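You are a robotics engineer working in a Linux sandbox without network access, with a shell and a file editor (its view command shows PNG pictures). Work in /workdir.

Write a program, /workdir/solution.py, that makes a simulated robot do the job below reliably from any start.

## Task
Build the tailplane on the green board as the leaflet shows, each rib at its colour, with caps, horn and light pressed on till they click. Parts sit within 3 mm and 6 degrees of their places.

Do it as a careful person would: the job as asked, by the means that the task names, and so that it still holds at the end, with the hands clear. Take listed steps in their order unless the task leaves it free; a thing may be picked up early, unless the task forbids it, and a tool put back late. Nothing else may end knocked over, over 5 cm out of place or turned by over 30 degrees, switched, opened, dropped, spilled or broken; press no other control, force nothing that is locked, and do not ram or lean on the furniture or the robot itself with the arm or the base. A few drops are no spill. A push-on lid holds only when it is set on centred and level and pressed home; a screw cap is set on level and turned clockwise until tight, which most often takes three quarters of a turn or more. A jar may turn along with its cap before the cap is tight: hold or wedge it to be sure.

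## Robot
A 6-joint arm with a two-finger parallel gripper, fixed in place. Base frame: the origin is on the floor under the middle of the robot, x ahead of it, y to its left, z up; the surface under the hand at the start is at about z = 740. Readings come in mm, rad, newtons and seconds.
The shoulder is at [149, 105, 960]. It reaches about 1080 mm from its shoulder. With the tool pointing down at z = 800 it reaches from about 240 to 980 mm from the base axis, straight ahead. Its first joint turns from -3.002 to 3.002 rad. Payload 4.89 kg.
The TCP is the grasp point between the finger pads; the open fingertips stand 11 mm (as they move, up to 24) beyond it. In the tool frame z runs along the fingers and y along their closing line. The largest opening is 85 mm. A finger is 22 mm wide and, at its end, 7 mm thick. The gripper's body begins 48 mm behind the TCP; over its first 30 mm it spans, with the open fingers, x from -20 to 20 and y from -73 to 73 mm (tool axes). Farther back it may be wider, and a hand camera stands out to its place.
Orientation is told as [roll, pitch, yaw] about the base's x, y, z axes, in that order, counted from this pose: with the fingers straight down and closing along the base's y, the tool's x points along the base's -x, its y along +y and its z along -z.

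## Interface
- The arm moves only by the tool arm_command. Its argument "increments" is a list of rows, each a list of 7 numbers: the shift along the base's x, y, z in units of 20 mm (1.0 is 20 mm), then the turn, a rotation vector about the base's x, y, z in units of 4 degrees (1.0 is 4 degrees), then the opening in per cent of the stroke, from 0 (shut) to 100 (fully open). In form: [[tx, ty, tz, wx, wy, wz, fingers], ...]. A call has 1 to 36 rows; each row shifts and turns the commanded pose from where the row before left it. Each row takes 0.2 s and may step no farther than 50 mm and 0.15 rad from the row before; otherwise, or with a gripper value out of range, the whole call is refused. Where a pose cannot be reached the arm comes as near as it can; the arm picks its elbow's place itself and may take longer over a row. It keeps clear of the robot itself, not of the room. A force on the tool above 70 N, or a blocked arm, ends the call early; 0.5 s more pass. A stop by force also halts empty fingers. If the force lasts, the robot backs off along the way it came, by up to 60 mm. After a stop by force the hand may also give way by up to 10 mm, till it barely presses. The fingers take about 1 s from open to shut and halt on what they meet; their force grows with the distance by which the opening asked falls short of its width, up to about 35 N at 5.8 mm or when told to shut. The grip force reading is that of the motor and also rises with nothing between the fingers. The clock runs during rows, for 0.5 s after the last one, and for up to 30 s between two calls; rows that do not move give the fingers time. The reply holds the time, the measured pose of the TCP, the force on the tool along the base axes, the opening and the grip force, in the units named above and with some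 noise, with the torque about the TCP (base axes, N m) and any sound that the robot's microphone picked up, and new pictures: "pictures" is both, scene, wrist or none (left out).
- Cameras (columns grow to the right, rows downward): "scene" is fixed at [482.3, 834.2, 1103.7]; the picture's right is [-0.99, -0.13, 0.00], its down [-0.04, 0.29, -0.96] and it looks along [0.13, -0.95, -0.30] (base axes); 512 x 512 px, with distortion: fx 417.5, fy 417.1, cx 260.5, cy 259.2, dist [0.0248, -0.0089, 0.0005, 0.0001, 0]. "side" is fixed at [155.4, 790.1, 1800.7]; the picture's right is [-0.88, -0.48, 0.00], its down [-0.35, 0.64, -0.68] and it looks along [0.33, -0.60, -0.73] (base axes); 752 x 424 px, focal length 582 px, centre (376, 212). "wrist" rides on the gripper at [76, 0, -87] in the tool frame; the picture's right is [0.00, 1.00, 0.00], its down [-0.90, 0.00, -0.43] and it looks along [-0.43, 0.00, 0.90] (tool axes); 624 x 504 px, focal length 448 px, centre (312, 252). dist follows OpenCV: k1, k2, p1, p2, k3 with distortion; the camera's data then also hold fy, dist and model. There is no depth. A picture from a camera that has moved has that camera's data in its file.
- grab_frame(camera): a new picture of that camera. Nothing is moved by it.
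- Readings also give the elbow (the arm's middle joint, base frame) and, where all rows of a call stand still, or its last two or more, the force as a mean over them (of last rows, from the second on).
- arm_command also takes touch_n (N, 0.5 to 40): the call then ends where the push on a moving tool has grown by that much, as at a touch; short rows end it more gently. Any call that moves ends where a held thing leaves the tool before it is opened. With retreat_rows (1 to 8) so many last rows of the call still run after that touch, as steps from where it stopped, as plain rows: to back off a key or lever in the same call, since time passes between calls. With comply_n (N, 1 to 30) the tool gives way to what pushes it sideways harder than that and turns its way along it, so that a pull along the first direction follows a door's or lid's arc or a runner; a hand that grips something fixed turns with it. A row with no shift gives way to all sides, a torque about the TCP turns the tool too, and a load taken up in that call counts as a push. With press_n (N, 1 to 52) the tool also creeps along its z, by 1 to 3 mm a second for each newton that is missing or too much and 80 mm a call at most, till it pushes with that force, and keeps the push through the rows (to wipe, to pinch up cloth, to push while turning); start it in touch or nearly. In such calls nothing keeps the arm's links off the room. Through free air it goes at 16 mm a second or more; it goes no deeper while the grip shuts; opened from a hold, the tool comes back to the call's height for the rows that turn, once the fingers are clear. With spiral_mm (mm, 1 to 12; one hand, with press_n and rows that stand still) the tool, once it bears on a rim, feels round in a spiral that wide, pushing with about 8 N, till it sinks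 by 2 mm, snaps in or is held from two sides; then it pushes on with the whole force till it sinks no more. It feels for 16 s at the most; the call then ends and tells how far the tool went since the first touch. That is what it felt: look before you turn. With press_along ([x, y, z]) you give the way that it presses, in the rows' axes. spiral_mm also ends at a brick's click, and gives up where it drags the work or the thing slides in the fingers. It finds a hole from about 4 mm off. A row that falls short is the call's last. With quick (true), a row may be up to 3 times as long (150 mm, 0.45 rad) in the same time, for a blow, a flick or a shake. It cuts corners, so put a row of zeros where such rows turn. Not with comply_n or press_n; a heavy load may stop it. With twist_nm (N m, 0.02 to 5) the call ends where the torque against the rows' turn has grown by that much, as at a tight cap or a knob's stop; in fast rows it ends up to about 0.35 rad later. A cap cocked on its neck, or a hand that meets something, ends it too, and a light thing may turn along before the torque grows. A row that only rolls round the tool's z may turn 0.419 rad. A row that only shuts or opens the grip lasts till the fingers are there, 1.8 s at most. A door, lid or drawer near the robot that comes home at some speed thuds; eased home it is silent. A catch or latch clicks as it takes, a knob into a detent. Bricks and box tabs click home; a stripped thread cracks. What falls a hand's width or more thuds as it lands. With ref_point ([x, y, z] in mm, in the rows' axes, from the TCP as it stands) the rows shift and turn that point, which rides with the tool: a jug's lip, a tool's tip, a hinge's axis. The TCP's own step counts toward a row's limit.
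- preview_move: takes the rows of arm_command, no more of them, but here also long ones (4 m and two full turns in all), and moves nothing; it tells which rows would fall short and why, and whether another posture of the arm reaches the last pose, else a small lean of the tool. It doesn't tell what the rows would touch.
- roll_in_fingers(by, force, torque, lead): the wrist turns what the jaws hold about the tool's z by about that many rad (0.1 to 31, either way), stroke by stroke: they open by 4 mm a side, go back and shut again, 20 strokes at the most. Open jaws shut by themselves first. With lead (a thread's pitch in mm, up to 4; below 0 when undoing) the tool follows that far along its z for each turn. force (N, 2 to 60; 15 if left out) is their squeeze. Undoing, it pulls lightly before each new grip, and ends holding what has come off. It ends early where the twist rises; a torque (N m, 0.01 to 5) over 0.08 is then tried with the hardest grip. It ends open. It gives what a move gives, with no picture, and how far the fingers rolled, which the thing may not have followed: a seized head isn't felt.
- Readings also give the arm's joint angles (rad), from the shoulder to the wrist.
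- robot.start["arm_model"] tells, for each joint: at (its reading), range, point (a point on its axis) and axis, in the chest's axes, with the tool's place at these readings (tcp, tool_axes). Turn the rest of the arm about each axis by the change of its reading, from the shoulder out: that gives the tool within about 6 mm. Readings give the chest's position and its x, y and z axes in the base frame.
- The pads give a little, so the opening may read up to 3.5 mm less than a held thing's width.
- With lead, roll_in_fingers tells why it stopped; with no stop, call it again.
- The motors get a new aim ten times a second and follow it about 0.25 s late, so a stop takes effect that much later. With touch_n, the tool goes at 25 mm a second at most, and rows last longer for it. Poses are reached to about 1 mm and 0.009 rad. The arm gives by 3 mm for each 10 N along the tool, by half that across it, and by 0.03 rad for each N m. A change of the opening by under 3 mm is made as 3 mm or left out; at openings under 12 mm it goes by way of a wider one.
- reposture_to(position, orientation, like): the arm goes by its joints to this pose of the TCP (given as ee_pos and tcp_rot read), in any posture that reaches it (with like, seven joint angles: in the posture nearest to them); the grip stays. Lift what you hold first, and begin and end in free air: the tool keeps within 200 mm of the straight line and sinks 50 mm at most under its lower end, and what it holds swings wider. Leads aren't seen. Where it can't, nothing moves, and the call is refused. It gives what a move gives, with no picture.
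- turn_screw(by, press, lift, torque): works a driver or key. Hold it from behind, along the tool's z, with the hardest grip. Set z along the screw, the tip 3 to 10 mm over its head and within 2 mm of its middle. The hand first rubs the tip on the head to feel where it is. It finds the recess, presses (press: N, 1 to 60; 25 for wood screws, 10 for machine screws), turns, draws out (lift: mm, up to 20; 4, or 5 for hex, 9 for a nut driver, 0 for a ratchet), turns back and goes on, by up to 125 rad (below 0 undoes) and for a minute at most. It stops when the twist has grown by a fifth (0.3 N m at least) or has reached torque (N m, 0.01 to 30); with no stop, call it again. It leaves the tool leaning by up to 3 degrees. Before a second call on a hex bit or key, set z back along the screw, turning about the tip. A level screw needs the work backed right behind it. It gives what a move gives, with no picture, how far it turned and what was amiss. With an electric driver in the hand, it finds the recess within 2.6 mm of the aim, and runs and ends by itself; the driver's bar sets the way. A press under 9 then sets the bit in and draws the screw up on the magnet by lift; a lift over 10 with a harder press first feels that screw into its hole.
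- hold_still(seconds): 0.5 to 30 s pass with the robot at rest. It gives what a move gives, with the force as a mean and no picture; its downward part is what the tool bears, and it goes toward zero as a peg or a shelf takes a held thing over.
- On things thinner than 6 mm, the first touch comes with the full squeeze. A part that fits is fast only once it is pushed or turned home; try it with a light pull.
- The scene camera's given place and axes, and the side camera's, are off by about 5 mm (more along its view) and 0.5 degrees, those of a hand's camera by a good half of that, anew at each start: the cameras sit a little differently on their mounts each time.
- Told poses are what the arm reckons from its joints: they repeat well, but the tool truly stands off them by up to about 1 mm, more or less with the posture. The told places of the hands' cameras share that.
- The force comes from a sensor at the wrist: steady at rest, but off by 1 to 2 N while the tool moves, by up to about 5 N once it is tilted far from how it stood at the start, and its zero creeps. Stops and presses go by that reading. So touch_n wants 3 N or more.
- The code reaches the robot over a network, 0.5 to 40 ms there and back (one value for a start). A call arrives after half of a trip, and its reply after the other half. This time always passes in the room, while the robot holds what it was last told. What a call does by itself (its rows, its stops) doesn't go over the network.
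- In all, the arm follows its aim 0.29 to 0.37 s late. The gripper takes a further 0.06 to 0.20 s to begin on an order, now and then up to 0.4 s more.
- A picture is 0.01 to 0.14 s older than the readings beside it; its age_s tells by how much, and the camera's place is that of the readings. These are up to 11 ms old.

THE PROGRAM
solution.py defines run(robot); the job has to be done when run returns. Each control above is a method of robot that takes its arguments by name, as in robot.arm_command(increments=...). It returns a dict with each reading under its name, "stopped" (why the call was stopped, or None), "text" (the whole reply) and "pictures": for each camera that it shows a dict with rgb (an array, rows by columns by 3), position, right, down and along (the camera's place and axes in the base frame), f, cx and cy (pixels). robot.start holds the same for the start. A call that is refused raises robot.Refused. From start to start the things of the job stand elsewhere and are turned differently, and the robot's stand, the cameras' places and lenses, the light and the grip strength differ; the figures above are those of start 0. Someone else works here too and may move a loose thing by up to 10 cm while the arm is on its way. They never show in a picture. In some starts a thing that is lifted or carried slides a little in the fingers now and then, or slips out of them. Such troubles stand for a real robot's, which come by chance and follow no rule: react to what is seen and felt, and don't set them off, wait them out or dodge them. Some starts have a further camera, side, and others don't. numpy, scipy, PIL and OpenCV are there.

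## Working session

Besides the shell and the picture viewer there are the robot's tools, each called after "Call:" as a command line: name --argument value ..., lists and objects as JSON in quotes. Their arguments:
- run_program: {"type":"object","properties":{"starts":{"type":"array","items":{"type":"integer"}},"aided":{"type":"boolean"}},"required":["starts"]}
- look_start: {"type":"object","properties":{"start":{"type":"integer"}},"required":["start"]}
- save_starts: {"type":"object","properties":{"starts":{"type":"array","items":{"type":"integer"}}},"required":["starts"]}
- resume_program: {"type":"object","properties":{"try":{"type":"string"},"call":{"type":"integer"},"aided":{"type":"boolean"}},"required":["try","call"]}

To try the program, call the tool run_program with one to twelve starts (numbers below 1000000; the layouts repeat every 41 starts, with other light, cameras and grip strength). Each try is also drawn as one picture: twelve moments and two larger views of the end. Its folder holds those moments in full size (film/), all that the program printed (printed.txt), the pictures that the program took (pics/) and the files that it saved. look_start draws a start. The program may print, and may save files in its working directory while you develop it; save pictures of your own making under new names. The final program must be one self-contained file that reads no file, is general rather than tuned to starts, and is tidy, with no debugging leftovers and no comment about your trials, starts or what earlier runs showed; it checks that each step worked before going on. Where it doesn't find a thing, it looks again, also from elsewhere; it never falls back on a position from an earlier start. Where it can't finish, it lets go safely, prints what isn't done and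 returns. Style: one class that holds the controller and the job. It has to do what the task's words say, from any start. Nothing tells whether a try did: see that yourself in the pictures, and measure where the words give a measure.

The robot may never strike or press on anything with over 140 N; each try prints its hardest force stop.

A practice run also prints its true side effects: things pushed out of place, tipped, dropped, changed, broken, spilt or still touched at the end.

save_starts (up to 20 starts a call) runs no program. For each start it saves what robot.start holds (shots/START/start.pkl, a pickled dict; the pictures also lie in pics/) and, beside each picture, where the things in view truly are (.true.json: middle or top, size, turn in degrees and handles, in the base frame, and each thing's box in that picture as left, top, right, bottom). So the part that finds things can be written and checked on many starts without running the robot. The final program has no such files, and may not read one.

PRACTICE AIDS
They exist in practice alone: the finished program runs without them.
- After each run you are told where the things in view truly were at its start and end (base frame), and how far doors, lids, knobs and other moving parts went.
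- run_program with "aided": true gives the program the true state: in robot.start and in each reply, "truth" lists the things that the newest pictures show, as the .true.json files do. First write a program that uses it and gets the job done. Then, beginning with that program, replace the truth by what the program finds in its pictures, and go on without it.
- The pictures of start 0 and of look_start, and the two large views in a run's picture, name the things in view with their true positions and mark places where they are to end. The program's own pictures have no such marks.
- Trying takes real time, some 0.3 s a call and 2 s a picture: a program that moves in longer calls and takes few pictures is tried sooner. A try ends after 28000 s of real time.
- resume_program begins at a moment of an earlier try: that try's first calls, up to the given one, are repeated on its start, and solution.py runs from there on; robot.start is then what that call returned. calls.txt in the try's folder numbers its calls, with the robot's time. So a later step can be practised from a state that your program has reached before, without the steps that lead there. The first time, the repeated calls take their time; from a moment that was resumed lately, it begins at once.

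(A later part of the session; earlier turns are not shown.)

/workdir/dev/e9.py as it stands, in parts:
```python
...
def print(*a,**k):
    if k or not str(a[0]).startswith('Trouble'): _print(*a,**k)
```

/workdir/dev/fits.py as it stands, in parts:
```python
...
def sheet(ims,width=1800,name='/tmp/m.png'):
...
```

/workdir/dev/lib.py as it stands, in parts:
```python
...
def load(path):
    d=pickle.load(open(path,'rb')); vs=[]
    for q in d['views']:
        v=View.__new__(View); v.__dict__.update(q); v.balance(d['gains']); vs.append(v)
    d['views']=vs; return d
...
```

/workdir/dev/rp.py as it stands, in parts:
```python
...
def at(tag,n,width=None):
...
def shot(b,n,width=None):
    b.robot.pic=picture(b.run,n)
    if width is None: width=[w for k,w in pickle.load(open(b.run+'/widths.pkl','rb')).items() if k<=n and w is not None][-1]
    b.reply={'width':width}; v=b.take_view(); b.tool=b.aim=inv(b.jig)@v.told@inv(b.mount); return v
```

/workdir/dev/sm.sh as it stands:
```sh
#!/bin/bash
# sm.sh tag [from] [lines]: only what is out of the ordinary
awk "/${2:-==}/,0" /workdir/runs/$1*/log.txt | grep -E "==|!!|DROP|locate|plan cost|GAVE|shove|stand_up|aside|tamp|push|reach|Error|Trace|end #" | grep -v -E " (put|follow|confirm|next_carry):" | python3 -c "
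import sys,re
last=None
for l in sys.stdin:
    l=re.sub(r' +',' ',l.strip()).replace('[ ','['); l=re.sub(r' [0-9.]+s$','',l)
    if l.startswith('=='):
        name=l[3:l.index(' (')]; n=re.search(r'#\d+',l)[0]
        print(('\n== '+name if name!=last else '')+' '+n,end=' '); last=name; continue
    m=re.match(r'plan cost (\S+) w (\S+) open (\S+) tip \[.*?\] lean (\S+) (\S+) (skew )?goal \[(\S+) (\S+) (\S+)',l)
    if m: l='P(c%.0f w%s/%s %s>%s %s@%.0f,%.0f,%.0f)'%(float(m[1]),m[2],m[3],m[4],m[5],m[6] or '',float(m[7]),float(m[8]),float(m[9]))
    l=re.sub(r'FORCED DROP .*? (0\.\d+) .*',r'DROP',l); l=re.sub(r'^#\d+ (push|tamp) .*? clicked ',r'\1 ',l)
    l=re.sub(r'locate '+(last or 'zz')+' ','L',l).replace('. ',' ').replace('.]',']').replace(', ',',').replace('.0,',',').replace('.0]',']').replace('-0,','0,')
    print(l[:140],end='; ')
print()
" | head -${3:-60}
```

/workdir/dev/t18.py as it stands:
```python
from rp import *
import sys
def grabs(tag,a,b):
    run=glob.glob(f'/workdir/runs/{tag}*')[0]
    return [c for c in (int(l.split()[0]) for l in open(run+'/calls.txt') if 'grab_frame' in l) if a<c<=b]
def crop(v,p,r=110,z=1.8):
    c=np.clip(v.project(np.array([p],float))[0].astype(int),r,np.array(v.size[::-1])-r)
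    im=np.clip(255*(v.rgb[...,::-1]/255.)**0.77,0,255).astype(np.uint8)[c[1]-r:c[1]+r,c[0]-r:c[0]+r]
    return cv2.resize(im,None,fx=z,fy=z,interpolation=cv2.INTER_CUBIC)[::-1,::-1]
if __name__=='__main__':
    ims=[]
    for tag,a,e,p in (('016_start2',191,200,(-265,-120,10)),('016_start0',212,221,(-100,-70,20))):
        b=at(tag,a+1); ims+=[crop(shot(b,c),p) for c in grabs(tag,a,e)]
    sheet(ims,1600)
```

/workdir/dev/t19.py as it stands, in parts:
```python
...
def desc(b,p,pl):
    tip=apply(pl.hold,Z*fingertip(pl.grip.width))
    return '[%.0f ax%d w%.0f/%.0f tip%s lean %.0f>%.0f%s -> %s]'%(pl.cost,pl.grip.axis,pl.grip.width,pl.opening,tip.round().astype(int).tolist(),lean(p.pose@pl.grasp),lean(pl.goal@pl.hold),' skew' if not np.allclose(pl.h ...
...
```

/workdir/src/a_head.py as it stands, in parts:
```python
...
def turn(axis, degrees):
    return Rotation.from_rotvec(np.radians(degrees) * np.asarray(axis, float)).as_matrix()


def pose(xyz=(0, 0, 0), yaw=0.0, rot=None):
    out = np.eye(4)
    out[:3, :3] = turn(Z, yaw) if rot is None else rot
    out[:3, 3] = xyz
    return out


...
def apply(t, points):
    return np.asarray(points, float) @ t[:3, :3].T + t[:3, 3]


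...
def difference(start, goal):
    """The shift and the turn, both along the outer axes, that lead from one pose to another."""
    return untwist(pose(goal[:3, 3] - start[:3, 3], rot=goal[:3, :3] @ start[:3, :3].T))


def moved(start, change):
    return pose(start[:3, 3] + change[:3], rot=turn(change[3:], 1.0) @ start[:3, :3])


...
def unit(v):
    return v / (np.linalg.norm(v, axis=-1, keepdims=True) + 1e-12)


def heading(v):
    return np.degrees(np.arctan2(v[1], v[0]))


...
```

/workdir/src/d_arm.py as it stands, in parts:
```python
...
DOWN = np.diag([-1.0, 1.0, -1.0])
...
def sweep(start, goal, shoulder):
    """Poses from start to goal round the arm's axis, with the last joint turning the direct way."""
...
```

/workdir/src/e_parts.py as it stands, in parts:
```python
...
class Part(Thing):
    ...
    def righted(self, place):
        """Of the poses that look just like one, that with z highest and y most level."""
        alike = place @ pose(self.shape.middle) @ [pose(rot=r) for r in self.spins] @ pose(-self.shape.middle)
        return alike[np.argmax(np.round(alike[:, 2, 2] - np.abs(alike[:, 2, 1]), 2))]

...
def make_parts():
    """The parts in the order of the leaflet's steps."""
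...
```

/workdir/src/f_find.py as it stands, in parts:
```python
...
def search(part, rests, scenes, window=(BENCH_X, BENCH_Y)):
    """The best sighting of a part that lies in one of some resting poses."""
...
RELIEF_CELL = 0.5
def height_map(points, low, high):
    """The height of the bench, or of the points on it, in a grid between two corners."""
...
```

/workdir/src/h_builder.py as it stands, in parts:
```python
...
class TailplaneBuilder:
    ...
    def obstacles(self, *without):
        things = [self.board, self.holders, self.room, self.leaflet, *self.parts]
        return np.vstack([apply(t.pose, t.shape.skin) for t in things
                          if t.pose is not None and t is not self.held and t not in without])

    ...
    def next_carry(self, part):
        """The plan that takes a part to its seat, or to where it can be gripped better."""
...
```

```bash
cd /workdir && ls runs | tail -12; for s in 021_start10 021_start11 021_start12; do dev/sm.sh $s; done 2>&1 | cut -c1-1800
```

```text
015_start9
016_start0
016_start2
016_start4
017_start3
017_start5
018_start5
019_start6
019_start7
020_start7
021_start11
021_start12
awk: fatal: cannot open file `/workdir/runs/021_start10*/log.txt' for reading: No such file or directory


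== main spar #29 P(c1 w9/23 0>0 @0,35,0); DROP; #47 L0.23; #65 L0.43 [689 45 9] up [-0.07,0.62,-0.78] yaw 87; #67 L0.47 [689 45 9] up [-0.07,0.62,-0.78] yaw 87;  #67 !! #67 take: there is no way to grip the main spar; #67 shove main spar; !! #67 shove: there is no free way; Traceback (most recent call last):; KeyError: 'ee_pos'; end #70 cpu 73; 

== main spar #29 P(c1 w9/23 0>0 @0,35,0); DROP; #46 L0.60 [1 -139 2] up [0,0,1] yaw 1;  #46 P(c7 w9/14 0>0 @0,35,0); 
== hinge spar #61 P(c1 w9/23 0>0 @0,-35,0); 
== red rib #81 P(c0 w6/20 0>0 @-128,0,6); DROP; #98 L0.78 [-277 -55 10] up [-0.12,-0.8,0.58] yaw 103;  #98 P(c20 w34/66 17>0 skew @58,-229,-9); !! #105 take: the fingers missed the red rib; #114 L0.83 [-282 -52 10] up [-0.11,-0.77,0.63] yaw 105;  #114 !! #114 take: there is no way to grip the red rib; #114 shove red rib; #129 L0.84 [-275 -84 14] up [-0.16,-0.74,0.66] yaw 103;  #129 !! #129 take: there is no way to grip the red rib; #129 shove red rib; #144 L0.66 [-267 -72 10] up [-0.14,-0.88,0.45] yaw 96;  #144 !! #144 take: there is no way to grip the red rib; #144 shove red rib; #159 L0.70 [-262 -72 7] up [-0.13,-0.94,0.33] yaw 91;  #159 !! #159 take: there is no way to grip the red rib; #159 shove red rib; #175 L0.69 [-262 -73 7] up [-0.13,-0.94,0.31] yaw 91;  #175 !! #175 take: there is no way to grip the red rib; #175 shove red rib; #190 L0.67 [-262 -74 7] up [-0.13,-0.94,0.3] yaw 91;  #190 !! #190 take: there is no way to grip the red rib; #190 shove red rib; #205 L0.72 [-262 -74 7] up [-0.13,-0.95,0.3] yaw 91;  #205 !! #205 take: there is no way to grip the red rib; #205 shove red rib; #220 L0.71 [-262 -74 8] up [-0.13,-0.94,0.31] yaw 91;  #220 !! #220 take: there is no way to grip the red rib; #220 shove red rib; #235 L0.69 [-262 -74 7] up [-0.13,-0.94,0.3] yaw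 91;  #235 !! #235 take: there is no way to grip the red rib; #235 shove red rib; #250 L0.72 [-262 -75 7] up [-0.13,-0.94,0.3] yaw 91;  #250 !! #250 take: there is no way to grip the red rib; #250 shove red rib; GAVE UP red rib; 
== yellow rib #257 P(c0 w6/20 0>0 @-76,0,6); 
== green rib #273 P(c0 w6/20 0>0 @-26,0,6); DROP; #290 L0.17; #308 L0.75 [-105 8 43] up [0.14,0,0.99] yaw 91;  #308 P(c1 w6/20 8>0 @-26,0,6); 
== blue rib #322 P(c0 w6/20 0>0 @26,0,6); DROP; #339 L0.75 [-225 -79 3] up [0,-0.67,0.74] yaw 100;  #339 !! #339 take: there is no way to grip the blue rib; #339 shove blue rib; #354 L0.74 [-231 -63 3] up [0,-0.7,0.71] yaw 104;  #354 !! #354 take: there is no way to grip the blue rib; #354 shove blue rib; #369 L0.74 [-240 -71 5] up [0,-0.5,0.86] yaw 123;  #369 P(c13 w6/20 32>10 @26,0,6); 
== black rib #383 P(c0 w6/20 0>0 @76,0,6); DROP; #400 L0.60 [-157 -9 29] up [0,-0.9,0.44] yaw 90; #409 L0.57 [-157 -9 29] up [0,-0.9,0.44] yaw 90;  #409 P(c9 w34/48 26>0 @58,-219,-9); #424 stand_up black rib; #438 L0.67 [77 -203 6] up [0,0,1] yaw 90;  #438 P(c0 w6/20 0>0 @76,0,6); 
== white rib #455 P(c0 w6/20 0>0 @128,0,6); DROP; #473 L0.75 [-93 -44 32] up [0.17,0.7,0.69] yaw 109;  #473 !! #473 take: there is no way to grip the white rib; #473 shove white rib; #489 L0.73 [-89 -56 29] up [0.09,0.69,0.71] yaw 107;  #489 !! #489 take: there is no way to grip the white rib; #489 shove white rib; #503 L0.72 [-95 -57 27] up [0.02,0.7,0.71] yaw 96;  #503 !! #503 take: there is no way to grip the white rib; #503 shove white rib; #517 L0.69 [-95 -57 27] up [0.05,0.75,0.66] yaw 97;  #517 !! #517 take: there is no way to grip the white rib; #517 shove white rib; #532 L0.74 [-95 -56 27] up [0.07,0.8,0.6] yaw 97;  #532 !! #532 take: there is no way to grip the white rib; #532 shove white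 rib; #547 L0.72 [-95 -56 27] up [0.06,0.78,0.62] yaw 97;  #547 !! #547 take: there is no way to grip the white rib; #547 shove white rib; #561 L0.71 [-95 -56 26] up [0.05,0.77,0.64] yaw 97;  #561 !! #561 take: there is no way to grip the white rib; #561 shove white rib; #577 L0.73 [-96 -56 26] up [0.04,0.76,0.65] yaw 96;  #577 !! #577 take: there is no way to grip the white rib; #577 shove white rib; #591 L0.72 [-98 -56 25] up [0.01,0.77,0.64] yaw 94;  #591 !! #591 take: there is no way to grip the white rib; #591 shove white rib; #606 L0.71 [-98 -56 27] up [0,0.54,0.84] yaw 95;  #606 P(c12 w6/20 33>0 @128,0,6); #626 misfit white rib 3.1 [-1.5 -0.8 1.5 0.5 1.5 0.6] 3 !!; end #635 cpu 477; 
```

```bash
cd /workdir && cat src/c_vision.py; cat dev/lib.py; cat dev/t16.py
```

```text
# ---------------------------------------------------------------- pictures

def tones(rgb):
    """Log brightness and two colour differences that shading leaves nearly unchanged."""
    r, g, b = np.moveaxis(np.asarray(rgb, np.float32), -1, 0)
    level = (r + g + b) / 3 + 12
    return np.stack([np.log(level), (r - g) / level, ((r + g) / 2 - b) / level], -1)


TONES = tones(list(PAINT.values()))
BENCH, BOARD, BLACK, STEEL, HOLE, INK = (MATERIALS.index(m) for m in
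                                         ("bench", "board", "black", "steel", "hole", "ink"))
NOBODY, HAND, SELF = -1, -2, -3
# Hue, its tolerance, and the least and greatest saturation of the coloured materials.
HUES = {"wood": (61, 5, 0.24, 0.8), "orange": (52, 3, 0.45, 1.0), "brown": (44, 4.5, 0.36, 1.0),
        "yellow": (74, 5, 0.55, 2), "red": (26, 8, 0.5, 2), "green": (160, 15, 0.33, 2),
        "blue": (253, 15, 0.25, 2)}


class Canvas:
    """A depth picture of solid models; each pixel has a material, an owner and a share of light from above."""

    def __init__(self, view, base=None):
        self.view = view
        if base is None:
            self.nearness = np.zeros(view.size, np.float32)
            self.material = np.full(view.size, BENCH, np.int8)
            self.owner = np.full(view.size, NOBODY, np.int8)
            self.light = np.full(view.size, 100, np.int8)
        else:
            self.nearness, self.material, self.owner, self.light = (
                layer.copy() for layer in (base.nearness, base.material, base.owner, base.light))

    def draw(self, shape, place, owner):
        """Draws a shape whose pose in the camera's frame is place."""
        view, (height, width) = self.view, self.view.size
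        corners = apply(place, shape.corners)
        normals = shape.normals @ place[:3, :3].T
        offsets = np.einsum("ij,ij->i", normals, corners[shape.starts[:-1]])
        pixels = view.pixels(corners)
        for i in np.flatnonzero(offsets < -1e-3):
            span = slice(shape.starts[i], shape.starts[i + 1])
            outline = pixels[span]
            if corners[span, 2].min() < 15:
                outline = view.pixels(self._clip(corners[span], 15))
                if len(outline) < 3:
                    continue
            x0, y0 = np.maximum(np.floor(outline.min(0)), 0).astype(int)
            x1, y1 = np.minimum(np.ceil(outline.max(0)) + 1, (width, height)).astype(int)
            if x1 <= x0 or y1 <= y0:
                continue
            inside = np.zeros((y1 - y0, x1 - x0), np.uint8)
            cv2.fillPoly(inside, [np.round((outline - (x0, y0)) * 16).astype(np.int32)], 1, shift=4)
            a, b, c = normals[i] / offsets[i]
            nearness = np.minimum(a * view.xs[x0:x1] + b * view.ys[y0:y1, None] + c,
                                  1 / max(corners[span, 2].min(), 15))
            window = np.s_[y0:y1, x0:x1]
            front = (inside > 0) & (nearness > self.nearness[window])
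            self.nearness[window][front] = nearness[front]
            self.material[window][front] = shape.faces[i][2]
            self.owner[window][front] = owner
            self.light[window][front] = 100 * max(normals[i] @ view.camera[2, :3], 0)
        return self

    @staticmethod
    def _clip(corners, depth):
        kept = []
        for a, b in zip(corners, np.roll(corners, -1, 0)):
            if a[2] >= depth:
                kept.append(a)
            if (a[2] >= depth) != (b[2] >= depth):
                kept.append(a + (b - a) * (depth - a[2]) / (b[2] - a[2]))
        return np.array(kept).reshape(-1, 3)


class View:
    """One picture with its camera's pose; hand marks the pixels that the fingers hide."""

    def __init__(self, picture):
        self.rgb = picture["rgb"]
        self.size = self.rgb.shape[:2]
        self.focal = np.array([picture["f"], picture.get("fy", picture["f"])])
        self.centre = np.array([picture["cx"], picture["cy"]]) - 0.5
        self.xs = ((np.arange(self.size[1]) - self.centre[0]) / self.focal[0]).astype(np.float32)
        self.ys = ((np.arange(self.size[0]) - self.centre[1]) / self.focal[1]).astype(np.float32)
        if picture.get("dist") is not None:
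            matrix = np.array([[self.focal[0], 0, self.centre[0]],
                               [0, self.focal[1], self.centre[1]], [0, 0, 1]])
            self.rgb = cv2.undistort(np.ascontiguousarray(self.rgb), matrix,
                                     np.asarray(picture["dist"], float))
        axes = np.array([picture[k] for k in ("right", "down", "along")], float).T
        self.told = pose(picture["position"], rot=Rotation.from_matrix(axes).as_matrix())
        self.camera = self.told
        self.hand = np.zeros(self.size, bool)
        self.balance(np.ones(3))

    def balance(self, gains):
        self.tones = tones(self.rgb * np.asarray(gains, np.float32))
        self._slopes, self._likeness = {}, {}

    def pixels(self, points):
        """The pixels of points that are given in the camera's frame."""
        return points[..., :2] / np.maximum(points[..., 2:], 1.0) * self.focal + self.centre

    def project(self, points):
        return self.pixels(apply(inv(self.camera), points))

    def flatten(self, image, xs, ys, height):
        """An image of this view laid on a level plane, and how well each cell is seen."""
        cells = np.dstack([*np.meshgrid(xs, ys), np.full((len(ys), len(xs)), height)])
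        points = apply(inv(self.camera), cells)
        pixels = self.pixels(points)
        distance = np.linalg.norm(points, axis=-1)
        steepness = (self.camera[2, 3] - height) / distance
        seen = (sample(np.float32(~self.hand), pixels) > 0.99) & (points[..., 2] > 20)
        return sample(image, pixels), np.float32(seen * steepness ** 6 * (400 / distance) ** 2)

    def ground(self, height):
        """Where the ray of each pixel meets a level plane."""
        rays = np.dstack([*np.meshgrid(self.xs, self.ys), np.ones(self.size)]) @ self.camera[:3, :3].T
        steps = (height - self.camera[2, 3]) / np.minimum(rays[..., 2:], -1e-3)
        return self.camera[:3, 3] + rays * steps

    def likeness(self, material):
        """How much each pixel looks like a material, from 0 to 1."""
        if material not in self._likeness:
            level, redness, warmth = np.moveaxis(cv2.blur(self.tones, (2, 2)), -1, 0)
            saturation = np.hypot(redness, warmth)
            if material in HUES:
                hue, tolerance, least, most = HUES[material]
                off = np.abs(wrap(np.degrees(np.arctan2(warmth, redness)) - hue))
                like = (ramp(off, 1.7 * tolerance, tolerance) * ramp(saturation, 0.75 * least, least)
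                        * ramp(saturation, 1.25 * most, most))
            else:
                on_board = np.all(np.abs(self.ground(0)[..., :2]) < BOARD_HALF, axis=-1)
                grey = (saturation < 0.12) & ~self.hand & ~on_board
                usual = np.median(np.r_[level[grey], np.log(130)])
                bare = np.float32(grey & (level > usual - 0.5) & (level < usual + 0.3))
                total, share = (cv2.blur(a, (81, 81)) for a in (bare * level, bare))
                lighter = level - (total + 0.05 * usual) / (share + 0.05)
                limits = {"white": (0.1 - 0.35 * on_board, 0.3 - 0.35 * on_board), "black": (-0.2, -0.7), "ink": (0.45, 0.2)}[material]
                like = ramp(saturation, 0.3, 0.18) * ramp(lighter, *limits)
            self._likeness[material] = np.float32(like * ~self.hand)
        return self._likeness[material]

    def slopes(self, scale):
        """The tones' gradients along the columns and rows, as heights of steps."""
        if scale not in self._slopes:
            blurred = cv2.GaussianBlur(self.tones, (0, 0), 0.7 * scale)
            gain = 1.75 * np.hypot(0.7 * scale, 0.9) / 8
            self._slopes[scale] = [cv2.Sobel(blurred, cv2.CV_32F, *d, scale=gain)
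                                   for d in ((1, 0), (0, 1))]
        return self._slopes[scale]


def sample(image, pixels, border=0):
    maps = pixels.astype(np.float32)
    return cv2.remap(image, maps[..., 0], maps[..., 1], cv2.INTER_LINEAR, borderValue=border)


def ramp(value, zero, one):
    return np.clip((value - zero) / (one - zero), 0, 1)


class Outline:
    """The edge points of a shape that a view should show, and the step expected at each."""

    def __init__(self, view, shape, place, backdrop, most=500):
        self.view = view
        self.canvas = canvas = Canvas(view, backdrop).draw(shape, place, SELF)
        points = apply(place, shape.points)
        rays = unit(points)
        facing = [np.einsum("ij,ij->i", n @ place[:3, :3].T, rays) for n in (shape.side1, shape.side2)]
        rim = (facing[0] < 0) != (facing[1] < 0)
        crease = shape.sharp & (np.maximum(*facing) < 0)
        pixels = view.pixels(points)
        within = np.all((pixels > 5) & (pixels < np.array(view.size[::-1]) - 6), axis=1)
        ids = np.flatnonzero((rim | crease) & within & (points[:, 2] > 20))
        col, row = np.round(pixels[ids]).astype(int).T
        farthest = cv2.erode(canvas.nearness, np.ones((3, 3)))[row, col]
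        ids = ids[(farthest * (points[ids, 2] - 0.6) < 1) & ~view.hand[row, col]]
        along = view.pixels(points[ids] + 0.5 * shape.tangents[ids] @ place[:3, :3].T) - pixels[ids]
        extent = 2 * np.linalg.norm(along, axis=1) * shape.lengths[ids]
        if len(ids) > most:
            keep = np.random.default_rng(0).choice(len(ids), most, replace=False)
            ids, along, extent = ids[keep], along[keep], extent[keep] * len(ids) / most
        self.points = shape.points[ids]
        self.pixels = pixels[ids]
        self.along = unit(along)
        self.across = self.along[:, ::-1] * (1, -1)
        sides = [tuple(np.round(self.pixels + s * self.across).astype(int).T[::-1]) for s in (2.0, -2.0)]
        ahead, behind = (canvas.material[side] for side in sides)
        shading = canvas.light[sides[0]] - canvas.light[sides[1]]
        shaded = (ahead == behind) & (np.abs(shading) > 40)
        step = TONES[ahead] - TONES[behind]
        strength = np.linalg.norm(step[:, 1:], axis=1)
        self.coloured = ramp(strength, 0.1, 0.25) * (ahead != HOLE) * (behind != HOLE)
        self.colour_step = unit(step[:, 1:])
        dark = np.isin(ahead, (BLACK, HOLE)) != np.isin(behind, (BLACK, HOLE))
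        self.bright_step = np.sign(step[:, 0]) * dark + np.sign(shading) * shaded
        self.distinct = (ahead != behind)
        self.weights = np.minimum(extent, 30) * np.select([self.distinct, shaded], [1.0, 0.6], 0.2)

    def response(self, offsets, scale):
        """How much the picture looks like each edge at the given offsets from it."""
        gx, gy = (sample(g, self.pixels[:, None] + offsets) for g in self.view.slopes(scale))
        slope = gx * self.across[:, None, :1] + gy * self.across[:, None, 1:]
        colour = np.maximum(np.einsum("ijk,ik->ij", slope[..., 1:], self.colour_step), 0)
        sign = self.bright_step[:, None]
        bright = np.where(sign == 0, np.abs(slope[..., 0]), np.maximum(slope[..., 0] * sign, 0))
        share = self.coloured[:, None]
        return share * colour * 2.0 + (1 - 0.8 * share) * bright

    def measure(self, reach):
        """The offset of the likeliest edge across each point, and how strong that edge is."""
        steps = np.arange(-reach - 0.5, reach + 0.51, 0.5)
        line = steps[None, :, None] * self.across[:, None]
        profile = np.mean([self.response(line + s * self.along[:, None], 1) for s in (-1, 0, 1)], 0)
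        left, mid, right = profile[:, :-2], profile[:, 1:-1], profile[:, 2:]
        peaks = (mid >= left) & (mid > right)
        merit = peaks * mid / (mid + 0.15) * np.exp(-0.5 * (steps[1:-1] / (0.6 * reach)) ** 2)
        best = np.arange(len(profile)), merit.argmax(1)
        bend = np.minimum(left[best] - 2 * mid[best] + right[best], -1e-6)
        fine = np.clip(0.5 * (left[best] - right[best]) / bend, -1, 1)
        return steps[1:-1][best[1]] + 0.5 * fine, ramp(mid[best], 0.02, 0.12) * peaks[best]


@dataclass
class Match:
    """Fitted parameters, their uncertainty, and the share of the edges that the pictures bear out."""
    x: np.ndarray
    spread: np.ndarray
    support: float
    extent: float
    outlines: list


def align(shape, scenes, place, sigma, search=None, start=None, rounds=3):
    """Fits the parameters x of a shape's pose to the edges in some views.

    scenes lists (view, canvas of everything else); place(x, view) is the shape's pose in the
    camera's frame; sigma is how far each parameter may be expected from zero; search maps up to
    three parameters to the range that is combed through first.  The first three parameters are
    shifts; the edges that fix the worse borne out of the first two count for half of the support.
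    """
    sigma = np.asarray(sigma, float)
    x = np.zeros(len(sigma)) if start is None else np.array(start, float)

    def trace(most):
        found = [Outline(view, shape, place(x, view), backdrop, most) for view, backdrop in scenes]
        return [o for o in found if len(o.points) > 3]

    def motion(outline):
        """The pixels of an outline at x and their derivatives."""
        at = [outline.view.pixels(apply(place(x + d, outline.view), outline.points))
              for d in np.vstack([np.zeros(len(x)), 0.01 * np.eye(len(x))])]
        return at[0], np.stack([(p - at[0]) / 0.01 for p in at[1:]], -1)

    keys, ranges = list(search or {}), np.array(list((search or {}).values()), float)
    while keys:
        outlines = trace(400 // len(scenes))
        if not outlines:
            break
        slopes = [motion(o)[1][..., keys] for o in outlines]
        rates = np.percentile(np.linalg.norm(np.vstack(slopes), axis=1), 85, axis=0) + 1e-6
        scale = int(2 ** np.clip(np.ceil(np.log2((rates * ranges).max() / 9)), 0, 3))
        counts = np.clip(np.ceil(rates * ranges / scale), 1, 12).astype(int)
        trials = np.array(list(itertools.product(
            *[np.linspace(-r, r, 2 * n + 1) for r, n in zip(ranges, counts if len(keys) < 4 else [2] * 6)])), np.float32)
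        cells = np.mgrid[-16:17, -16:17].reshape(2, -1).T[:, ::-1]
        score = np.zeros(len(trials))
        for outline, slope in zip(outlines, slopes):
            patch = outline.response(scale * cells[None], scale)
            patch = patch / (patch + 0.2)
            moves = np.clip(np.rint(slope.astype(np.float32) @ trials.T / scale), -16, 16).astype(int) + 16
            score += outline.weights @ np.take_along_axis(patch, moves[:, 1] * 33 + moves[:, 0], 1)
        x[keys] += trials[np.argmax(score * (1 - 0.01 * np.square(trials / ranges).sum(1)))]
        if scale == 1 and (len(keys) < 4 or counts.max() < 3):
            break
        ranges = np.minimum(ranges, 2.0 * ranges / counts) if len(keys) < 4 else 0.55 * ranges

    spread, support, extent, outlines = sigma, 0.0, 0.0, []
    for reach in [3.0] * (rounds - 2) + [2.0, 1.5]:
        outlines = trace(500)
        if not outlines:
            break
        offsets, strength = map(np.concatenate, zip(*[o.measure(reach) for o in outlines]))
        slope = np.vstack([np.einsum("ij,ijk->ik", o.across, motion(o)[1]) for o in outlines])
        weights = np.concatenate([o.weights for o in outlines])
        step = np.zeros(len(x))
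        for _ in range(6):
            miss = offsets - slope @ step
            trust = 0.1 * weights * strength / (1 + (miss / (0.4 * reach)) ** 2) ** 2
            normal = slope.T @ (slope * trust[:, None]) + np.diag(sigma ** -2)
            step = np.linalg.solve(normal, slope.T @ (trust * offsets) - x / sigma ** 2)
        x = x + step
        spread, extent = np.sqrt(np.diag(np.linalg.inv(normal))), weights.sum()
        borne = strength * ramp(np.abs(miss), 1.4, 0.7)
        bearing = weights[:, None] * unit(slope[:, :3])[:, :2] ** 2
        support = (weights @ borne / extent + ((borne @ bearing + 3) / (bearing.sum(0) + 10)).min()) / 2
    return Match(x, spread, support, extent, outlines)


import glob,pickle,time
exec(''.join(open(f).read() for f in sorted(glob.glob('/workdir/src/*.py'))))
def overlay(view,items,zoom=2,crop=True,gain=1.3,pad=25):
    im=np.clip(255*(view.rgb[...,::-1]/255.)**(1/gain),0,255).astype(np.uint8)
    im=cv2.resize(im,None,fx=zoom,fy=zoom,interpolation=cv2.INTER_CUBIC); allp=[]
    for o in items:
        for p,d in zip(o.pixels,o.distinct):
            q=(p+0.5)*zoom-0.5; allp.append(q)
            cv2.circle(im,tuple(np.round(q*16).astype(int).tolist()),12,(255,0,255) if d else (255,128,0),-1,cv2.LINE_AA,4)
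    if crop and allp:
        a=np.maximum(np.min(allp,0)-pad,0).astype(int); b=(np.max(allp,0)+pad).astype(int); im=im[a[1]:b[1],a[0]:b[0]]
    return im[::-1,::-1].copy()
def sheet(ims,width=1800,name='/tmp/m.png'):
    rows=[[]]
    for i in ims:
        if rows[-1] and sum(j.shape[1]+3 for j in rows[-1])+i.shape[1]>width: rows.append([])
        rows[-1].append(i)
    R=[]
    for r in rows:
        h=max(i.shape[0] for i in r); R.append(np.hstack([np.pad(i,((0,h-i.shape[0]+3),(0,3),(0,0))) for i in r]))
    w=max(r.shape[1] for r in R)
    cv2.imwrite(name,np.vstack([np.pad(r,((0,0),(0,w-r.shape[1]),(0,0))) for r in R]))
np.set_printoptions(precision=2,suppress=True,linewidth=150)
def load(path):
    d=pickle.load(open(path,'rb')); vs=[]
    for q in d['views']:
        v=View.__new__(View); v.__dict__.update(q); v.balance(d['gains']); vs.append(v)
    d['views']=vs; return d
def small(v,f=0.6):
    im=v.rgb[...,::-1].copy(); im[v.hand]//=2
    return cv2.resize(im,None,fx=f,fy=f,interpolation=cv2.INTER_AREA)[::-1,::-1]
from rp import *
import sys
def drops(tag):
    run=glob.glob(f'/workdir/runs/{tag}*')[0]
    calls=[int(l.split()[0]) for l in open(run+'/calls.txt') if 'grab_frame' in l]
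    return [(name,a,[c for c in calls if a<c<=b],at_) for name,a,b,at_ in map(eval,open(run+'/drops.txt'))]
if __name__=='__main__':
    ims=[]
    for tag in sys.argv[1:]:
        for name,a,cs,at_ in drops(tag):
            b=at(tag,a); v=shot(b,cs[1]); im=small(v,0.5).copy(); cv2.putText(im,f'{name} {len(cs)}',(2,14),0,0.5,(255,255,255),1,cv2.LINE_AA); ims.append(im)
    sheet(ims,1600)
```

```bash
cd /workdir/dev && cat > t22.py <<'EOF'
from t18 import *
ims=[]
for a,e,p in ((105,114,(-282,-52,10)),(162,175,(-262,-73,7)),(325,339,(-225,-79,3)),(460,473,(-93,-44,32)),(505,517,(-95,-57,27))):
    b=at('021_start12',a+1); cs=grabs('021_start12',a,e)[-4:]
    ims+=[crop(shot(b,c),p,110,1.6) for c in cs]
sheet(ims,1450)
EOF
python t22.py
```

```text
(no output)
```

View /tmp/m.png

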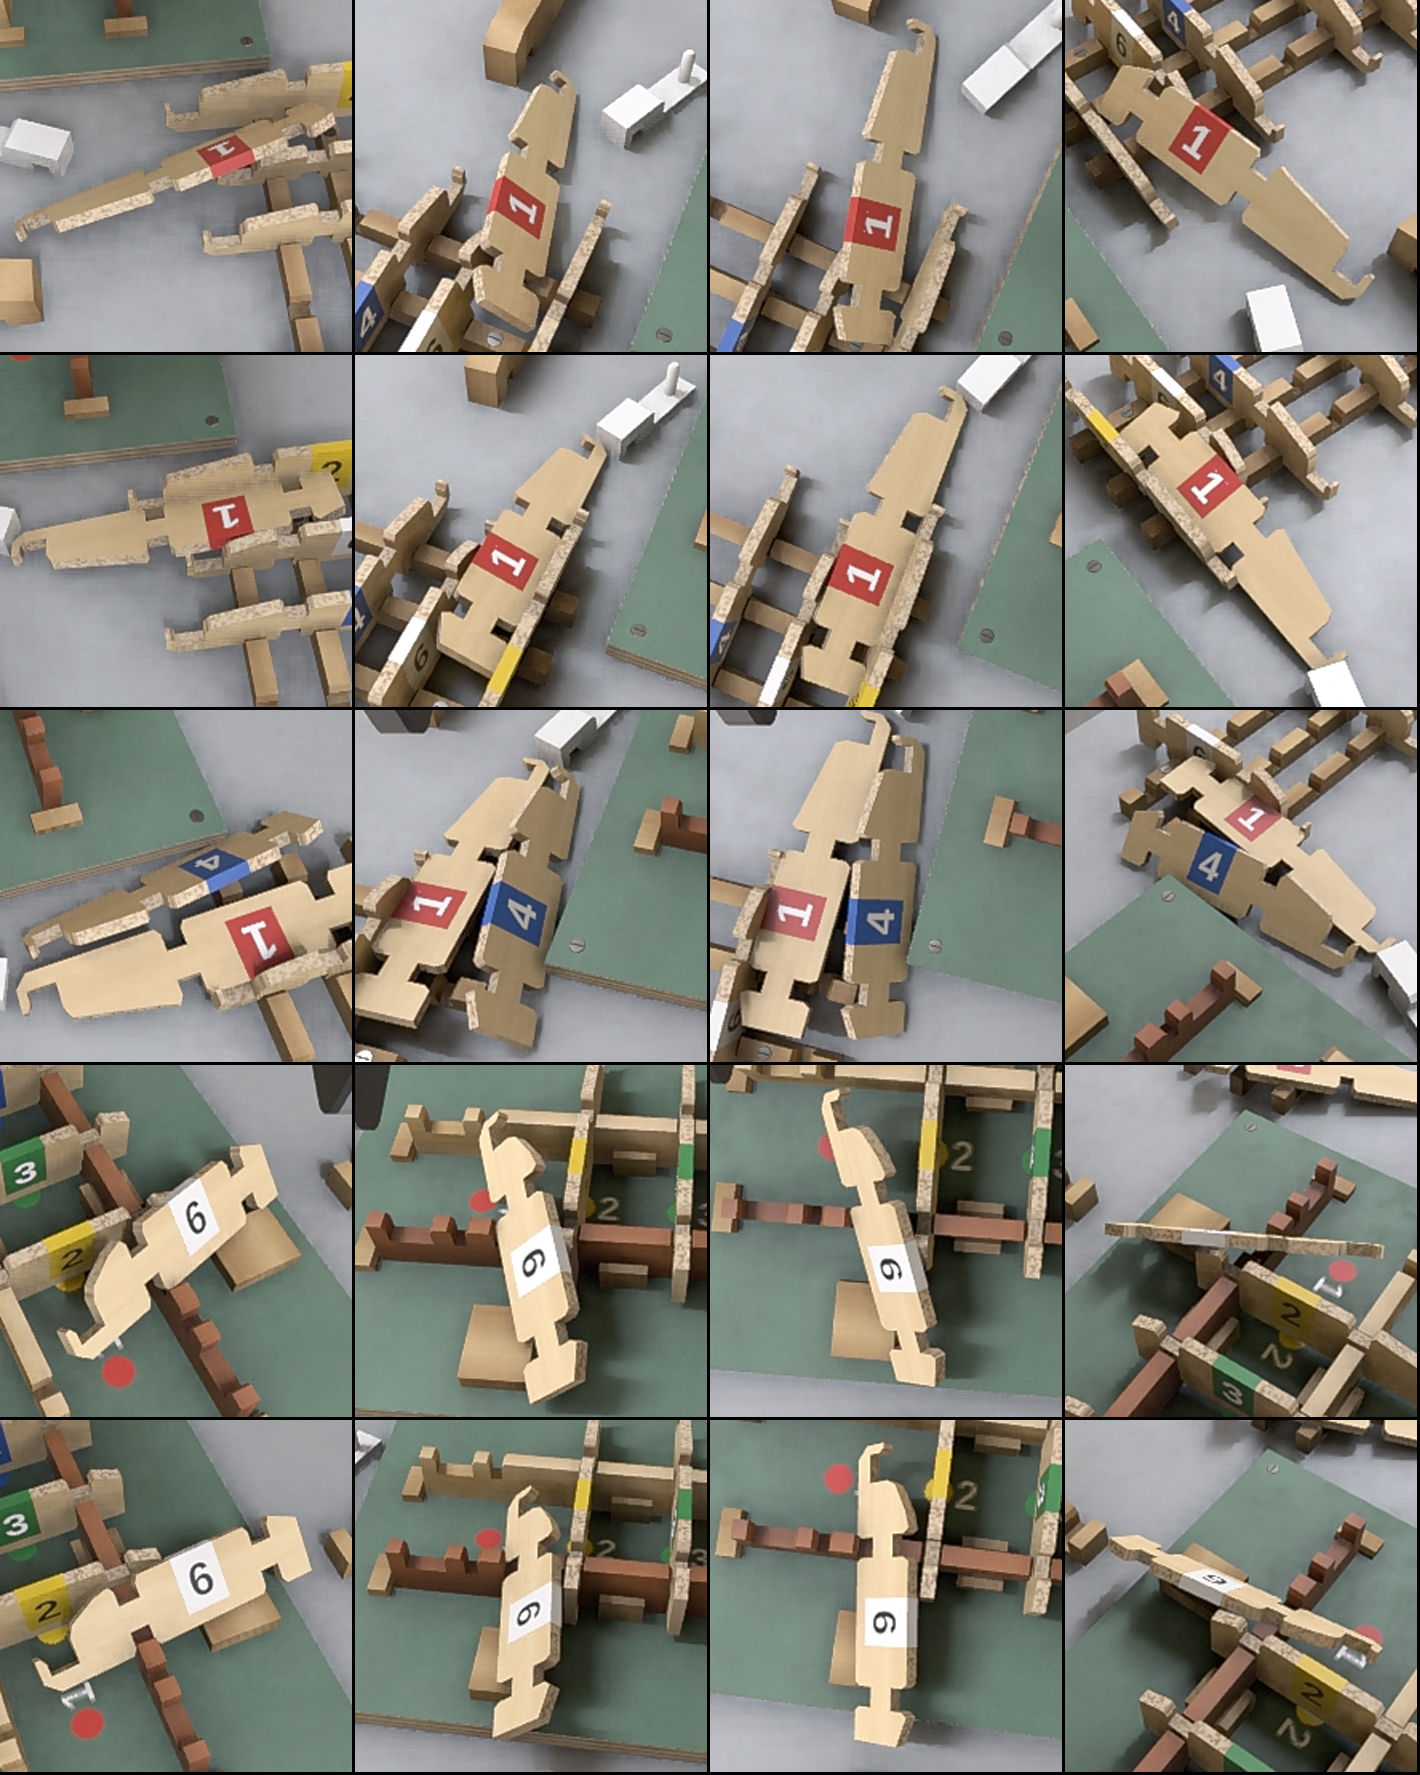

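```bash
cd /workdir/dev && ls ../runs && python - <<'EOF'
import glob,os
for r in sorted(glob.glob('/workdir/runs/*')):
    s=sorted(glob.glob(r+'/state*.pkl'))
    if s: print(os.path.basename(r),len(s),s[0][-7:-4],s[-1][-7:-4],os.path.exists(r+'/start.pkl'))
EOF
grep -n "slipped" /workdir/runs/*/printed.txt | head -30
```

```text
003_start0
004_start0
005_start0
006_start2
007_start0
008_start0
008_start1
008_start8
009_start0
010_start1
011_start1
012_start0
012_start2
013_start0
014_start0
014_start2
014_start8
015_start10
015_start4
015_start9
016_start0
016_start2
016_start4
017_start3
017_start5
018_start5
019_start6
019_start7
020_start7
021_start11
021_start12
010_start1 2 029 038 False
011_start1 18 029 332 False
012_start0 10 029 172 True
012_start2 10 029 183 True
014_start0 46 029 583 True
014_start2 25 029 440 True
014_start8 29 029 447 True
015_start10 35 029 337 True
015_start4 32 029 317 True
015_start9 33 029 300 True
016_start0 28 029 624 True
016_start2 26 029 231 True
016_start4 22 029 416 True
017_start3 52 029 822 True
017_start5 46 029 487 True
018_start5 1 413 413 True
019_start6 36 029 499 True
019_start7 22 029 216 True
020_start7 50 169 925 True
021_start11 5 029 070 True
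021_start12 67 029 635 True
/workdir/runs/014_start0/printed.txt:1:Trouble: the main spar slipped out of the fingers.
/workdir/runs/016_start0/printed.txt:1:Trouble: the root bracket slipped out of the fingers.
/workdir/runs/016_start2/printed.txt:1:Trouble: the white rib slipped out of the fingers.
/workdir/runs/016_start2/printed.txt:2:Trouble: the white rib slipped out of the fingers.
```

```bash
cd /workdir/dev && cat > fall.py <<'EOF'
"""plausible landing poses, by letting a part down and rolling it about its contacts"""
from rp import *
import sys
TAGS='014_start0 014_start2 014_start8 015_start10 015_start4 015_start9 017_start3 017_start5 019_start6 019_start7 021_start11 021_start12'.split()
def scene(tag,k):
    b=at(tag,29)
    for q in b.parts[:k]: q.pose,q.placed=q.seat,True
    return b,b.parts[k]
def fall(b,p,rng):
    share=rng.uniform(0.05,0.95); s=p.shape
    a=p.pose; g=min((p.seat@pose(yaw=y) for y in p.turns),key=lambda t:np.abs(difference(a,t)[3:]).sum())
    path=sweep(pose(apply(a,s.middle),rot=DOWN),pose(apply(g,s.middle),rot=DOWN),b.shoulder)
    xy=path[int(share*(len(path)-1))][:3,3]+rng.normal(0,12,3)
    R=moved(a,difference(a,g)*share)[:3,:3]
    R=turn(Z,rng.normal(0,12))@R@turn(X,rng.normal(0,40))@turn(Y,rng.normal(0,8 if s.length>60 else 50))
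    com=s.skin.mean(0); pts=np.float32(s.skin[rng.permutation(len(s.skin))[:1500]]-com); pts=np.vstack([pts,np.float32(s.corners-com)])
    low=xy-330; H=height_map(b.obstacles(p),low,xy+330)
    def down(Rs,c):
        w=np.einsum('nij,pj->npi',np.float32(Rs),pts,optimize=True)
        ij=[np.clip(np.int32((w[...,i]+np.float32(c[:,i:i+1]-low[i]))/RELIEF_CELL+0.5),0,H.shape[i]-1) for i in(0,1)]
        d=H[ij[0],ij[1]]-w[...,2]; z=d.max(1); return z,w,d
    c=xy.copy(); z,w,d=down(R[None],c[None]); c[2]=z[0]; w,d=w[0],d[0]; idle=0
    for it in range(400):
        con=w[d>c[2]-0.5]; n=48
        piv=con[rng.integers(len(con),size=n)]
        ax=rng.normal(size=(n,3))*(1,1,0.3); 
        ax=np.where(rng.random((n,1))<0.5,unit(con[rng.integers(len(con),size=n)]-piv+1e-3*ax)*rng.choice([-1,1],(n,1)),unit(ax))
        r=Rotation.from_rotvec(ax*np.radians(np.exp(rng.uniform(-1,1.8,(n,1)))))
        slide=rng.normal(0,0.7,(n,3))*(1,1,0)*(rng.random((n,1))<0.4)
        cs=c+piv-r.apply(piv)+slide; Rs=r.as_matrix()@R
        z,ws,ds=down(Rs,cs); gain=c[2]-z-0.3*np.linalg.norm(slide,axis=1)
        i=gain.argmax()
        if gain[i]>0.01: R,c,w,d=Rs[i],np.r_[cs[i,:2],z[i]],ws[i],ds[i]; idle=0
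        else:
            idle+=1
            if idle>5: break
    return p.righted(pose(c,rot=R)@pose(-com))
if __name__=='__main__':
    rng=np.random.default_rng(1); cases=[]
    for tag in TAGS:
        for k in list(range(21))+list(range(2,8)):
            b,p=scene(tag,k)
            if p.pose is None: continue
            cases.append((tag,k,fall(b,p,rng)))
        print(tag,len(cases),flush=True)
    pickle.dump(cases,open('falls.pkl','wb'))
EOF
time python fall.py
```

```text
Traceback (most recent call last):
  File "/workdir/dev/fall.py", line 42, in <module>
    b,p=scene(tag,k)
        ~~~~~^^^^^^^
  File "/workdir/dev/fall.py", line 8, in scene
    return b,b.parts[k]
             ~~~~~~~^^^
IndexError: list index out of range

real	0m14.973s
user	0m17.182s
sys	0m0.194s
```

```bash
cd /workdir/dev && sed -i 's/list(range(21))/list(range(20))/' fall.py && time python fall.py && cat > cover.py <<'EOF'
"""cover.py regex [part of n] : plans for the simulated landings"""
from fall import *
from t19 import desc
import re
cases=pickle.load(open('falls.pkl','rb')); half=int(sys.argv[2]) if len(sys.argv)>2 else None
def name(c): return NAMES[c[1]]
NAMES=[p.name for p in make_parts()]
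for i,(tag,k,q) in enumerate(cases):
    if not (re.search(sys.argv[1],NAMES[k]) or str(i) in sys.argv[1].split(',')) or (half is not None and i%2!=half): continue
    b,p=scene(tag,k); p.pose=q; t0=time.time()
    try: pl=b.next_carry(p); d=desc(b,p,pl)+(' WALL' if pl.wall else '')
    except Trouble: d='NOWAY'
    print(i,tag[4:],p.name,apply(q,p.shape.middle).round().astype(int).tolist(),'up',(100*q[2,:3]).round().astype(int).tolist(),'yaw %.0f'%heading(q[:,0]),d,'%.0fs'%(time.time()-t0),flush=True)
EOF
export OMP_NUM_THREADS=1 OPENBLAS_NUM_THREADS=1; (timeout 280 python cover.py rib 0 > /tmp/c0.txt &  timeout 280 python cover.py rib 1 > /tmp/c1.txt; wait); cat /tmp/c0.txt /tmp/c1.txt | wc -l; cat /tmp/c0.txt /tmp/c1.txt | grep -c NOWAY
```

```text
014_start0 26
014_start2 52
014_start8 78
015_start10 104
015_start4 130
015_start9 156
017_start3 182
017_start5 208
019_start6 233
019_start7 259
021_start11 285
021_start12 311
144
47
real	3m29.337s
user	4m3.140s
sys	0m1.695s
```

```bash
cd /workdir/dev && cat /tmp/c0.txt /tmp/c1.txt | sort -n | grep NOWAY | cut -c1-90; cat /tmp/c0.txt /tmp/c1.txt | grep -c skew
```

```text
3 start0 yellow rib [-187, -34, 14] up [0, -72, -69] yaw 107 NOWAY 1s
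4 start0 green rib [-227, -4, -9] up [0, 100, 0] yaw 77 NOWAY 1s
22 start0 green rib [-99, 8, 36] up [10, 89, 44] yaw 95 NOWAY 2s
24 start0 black rib [-143, 3, 31] up [0, 72, 70] yaw 89 NOWAY 1s
25 start0 white rib [-46, -19, 37] up [2, 94, 33] yaw 86 NOWAY 2s
31 start2 blue rib [-259, -113, 4] up [0, 100, 0] yaw 90 NOWAY 1s
32 start2 black rib [-222, -29, 0] up [0, -82, 57] yaw 91 NOWAY 1s
47 start2 yellow rib [-228, -89, 3] up [0, -62, 78] yaw 105 NOWAY 0s
51 start2 white rib [-1, -5, 31] up [0, -100, 0] yaw 85 NOWAY 3s
55 start8 yellow rib [-225, -90, 3] up [0, -62, 79] yaw 91 NOWAY 0s
72 start8 red rib [-329, -104, 16] up [-2, 62, 79] yaw 88 NOWAY 1s
73 start8 yellow rib [-151, 7, 31] up [0, -100, 0] yaw 88 NOWAY 2s
74 start8 green rib [-143, 15, 32] up [0, 67, 74] yaw 86 NOWAY 0s
75 start8 blue rib [-145, -25, 31] up [4, -75, -66] yaw 89 NOWAY 0s
81 start10 yellow rib [-146, 0, 29] up [-3, -78, -62] yaw 90 NOWAY 0s
82 start10 green rib [-402, -83, 11] up [-27, -69, -68] yaw 85 NOWAY 0s
100 start10 green rib [-402, -111, 17] up [0, 56, 83] yaw 87 NOWAY 3s
103 start10 white rib [61, 16, 38] up [0, 91, 42] yaw 79 NOWAY 2s
106 start4 red rib [-304, -80, 13] up [-14, -68, 72] yaw 89 NOWAY 0s
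107 start4 yellow rib [-113, -10, 35] up [14, -77, 63] yaw 93 NOWAY 1s
109 start4 blue rib [-115, -17, 35] up [16, -73, 67] yaw 100 NOWAY 1s
132 start9 red rib [-291, -48, 11] up [-11, -67, 73] yaw 79 NOWAY 1s
134 start9 green rib [-375, -99, 16] up [-1, -68, 73] yaw 92 NOWAY 1s
137 start9 white rib [-50, 7, 31] up [0, 100, 0] yaw 92 NOWAY 2s
150 start9 red rib [-263, -13, 2] up [0, -72, 69] yaw 89 NOWAY 1s
152 start9 green rib [-139, 8, 33] up [0, 55, 84] yaw 90 NOWAY 4s
154 start9 black rib [-299, -46, 10] up [-11, 60, 79] yaw 98 NOWAY 0s
163 start3 white rib [62, 13, 34] up [0, 76, 65] yaw 90 NOWAY 1s
181 start3 white rib [40, 5, 38] up [0, -91, 41] yaw 96 NOWAY 4s
184 start5 red rib [-224, -23, 3] up [0, -62, 79] yaw 92 NOWAY 0s
187 start5 blue rib [-259, -78, 1] up [-14, 99, -1] yaw 96 NOWAY 1s
189 start5 white rib [-3, 0, 31] up [0, -100, 0] yaw 95 NOWAY 4s
202 start5 red rib [-358, -102, 4] up [0, -100, 0] yaw 93 NOWAY 1s
209 start6 red rib [-352, -111, 4] up [0, -100, 0] yaw 91 NOWAY 2s
211 start6 green rib [-105, 9, 37] up [8, -86, 50] yaw 82 NOWAY 2s
212 start6 blue rib [-116, -7, 37] up [16, -76, 64] yaw 100 NOWAY 1s
230 start6 blue rib [-20, 15, 41] up [0, -77, 63] yaw 89 NOWAY 1s
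237 start7 green rib [-139, 35, 33] up [0, 59, 81] yaw 87 NOWAY 3s
238 start7 blue rib [-110, -7, 36] up [14, -73, 67] yaw 86 NOWAY 1s
255 start7 green rib [-351, -84, 3] up [-8, -100, -3] yaw 72 NOWAY 3s
256 start7 blue rib [-146, -13, 29] up [-7, -77, -63] yaw 91 NOWAY 1s
263 start11 green rib [-114, 6, 38] up [14, -74, 66] yaw 92 NOWAY 1s
283 start11 black rib [-80, 34, 44] up [31, 62, 72] yaw 73 NOWAY 0s
287 start12 red rib [-272, -32, 10] up [-9, 61, 79] yaw 102 NOWAY 0s
288 start12 yellow rib [-142, -44, 31] up [22, 65, 72] yaw 99 NOWAY 1s
292 start12 white rib [61, 3, 38] up [0, 92, 40] yaw 88 NOWAY 2s
306 start12 yellow rib [-143, -14, 33] up [9, -75, -66] yaw 84 NOWAY 0s
19
```

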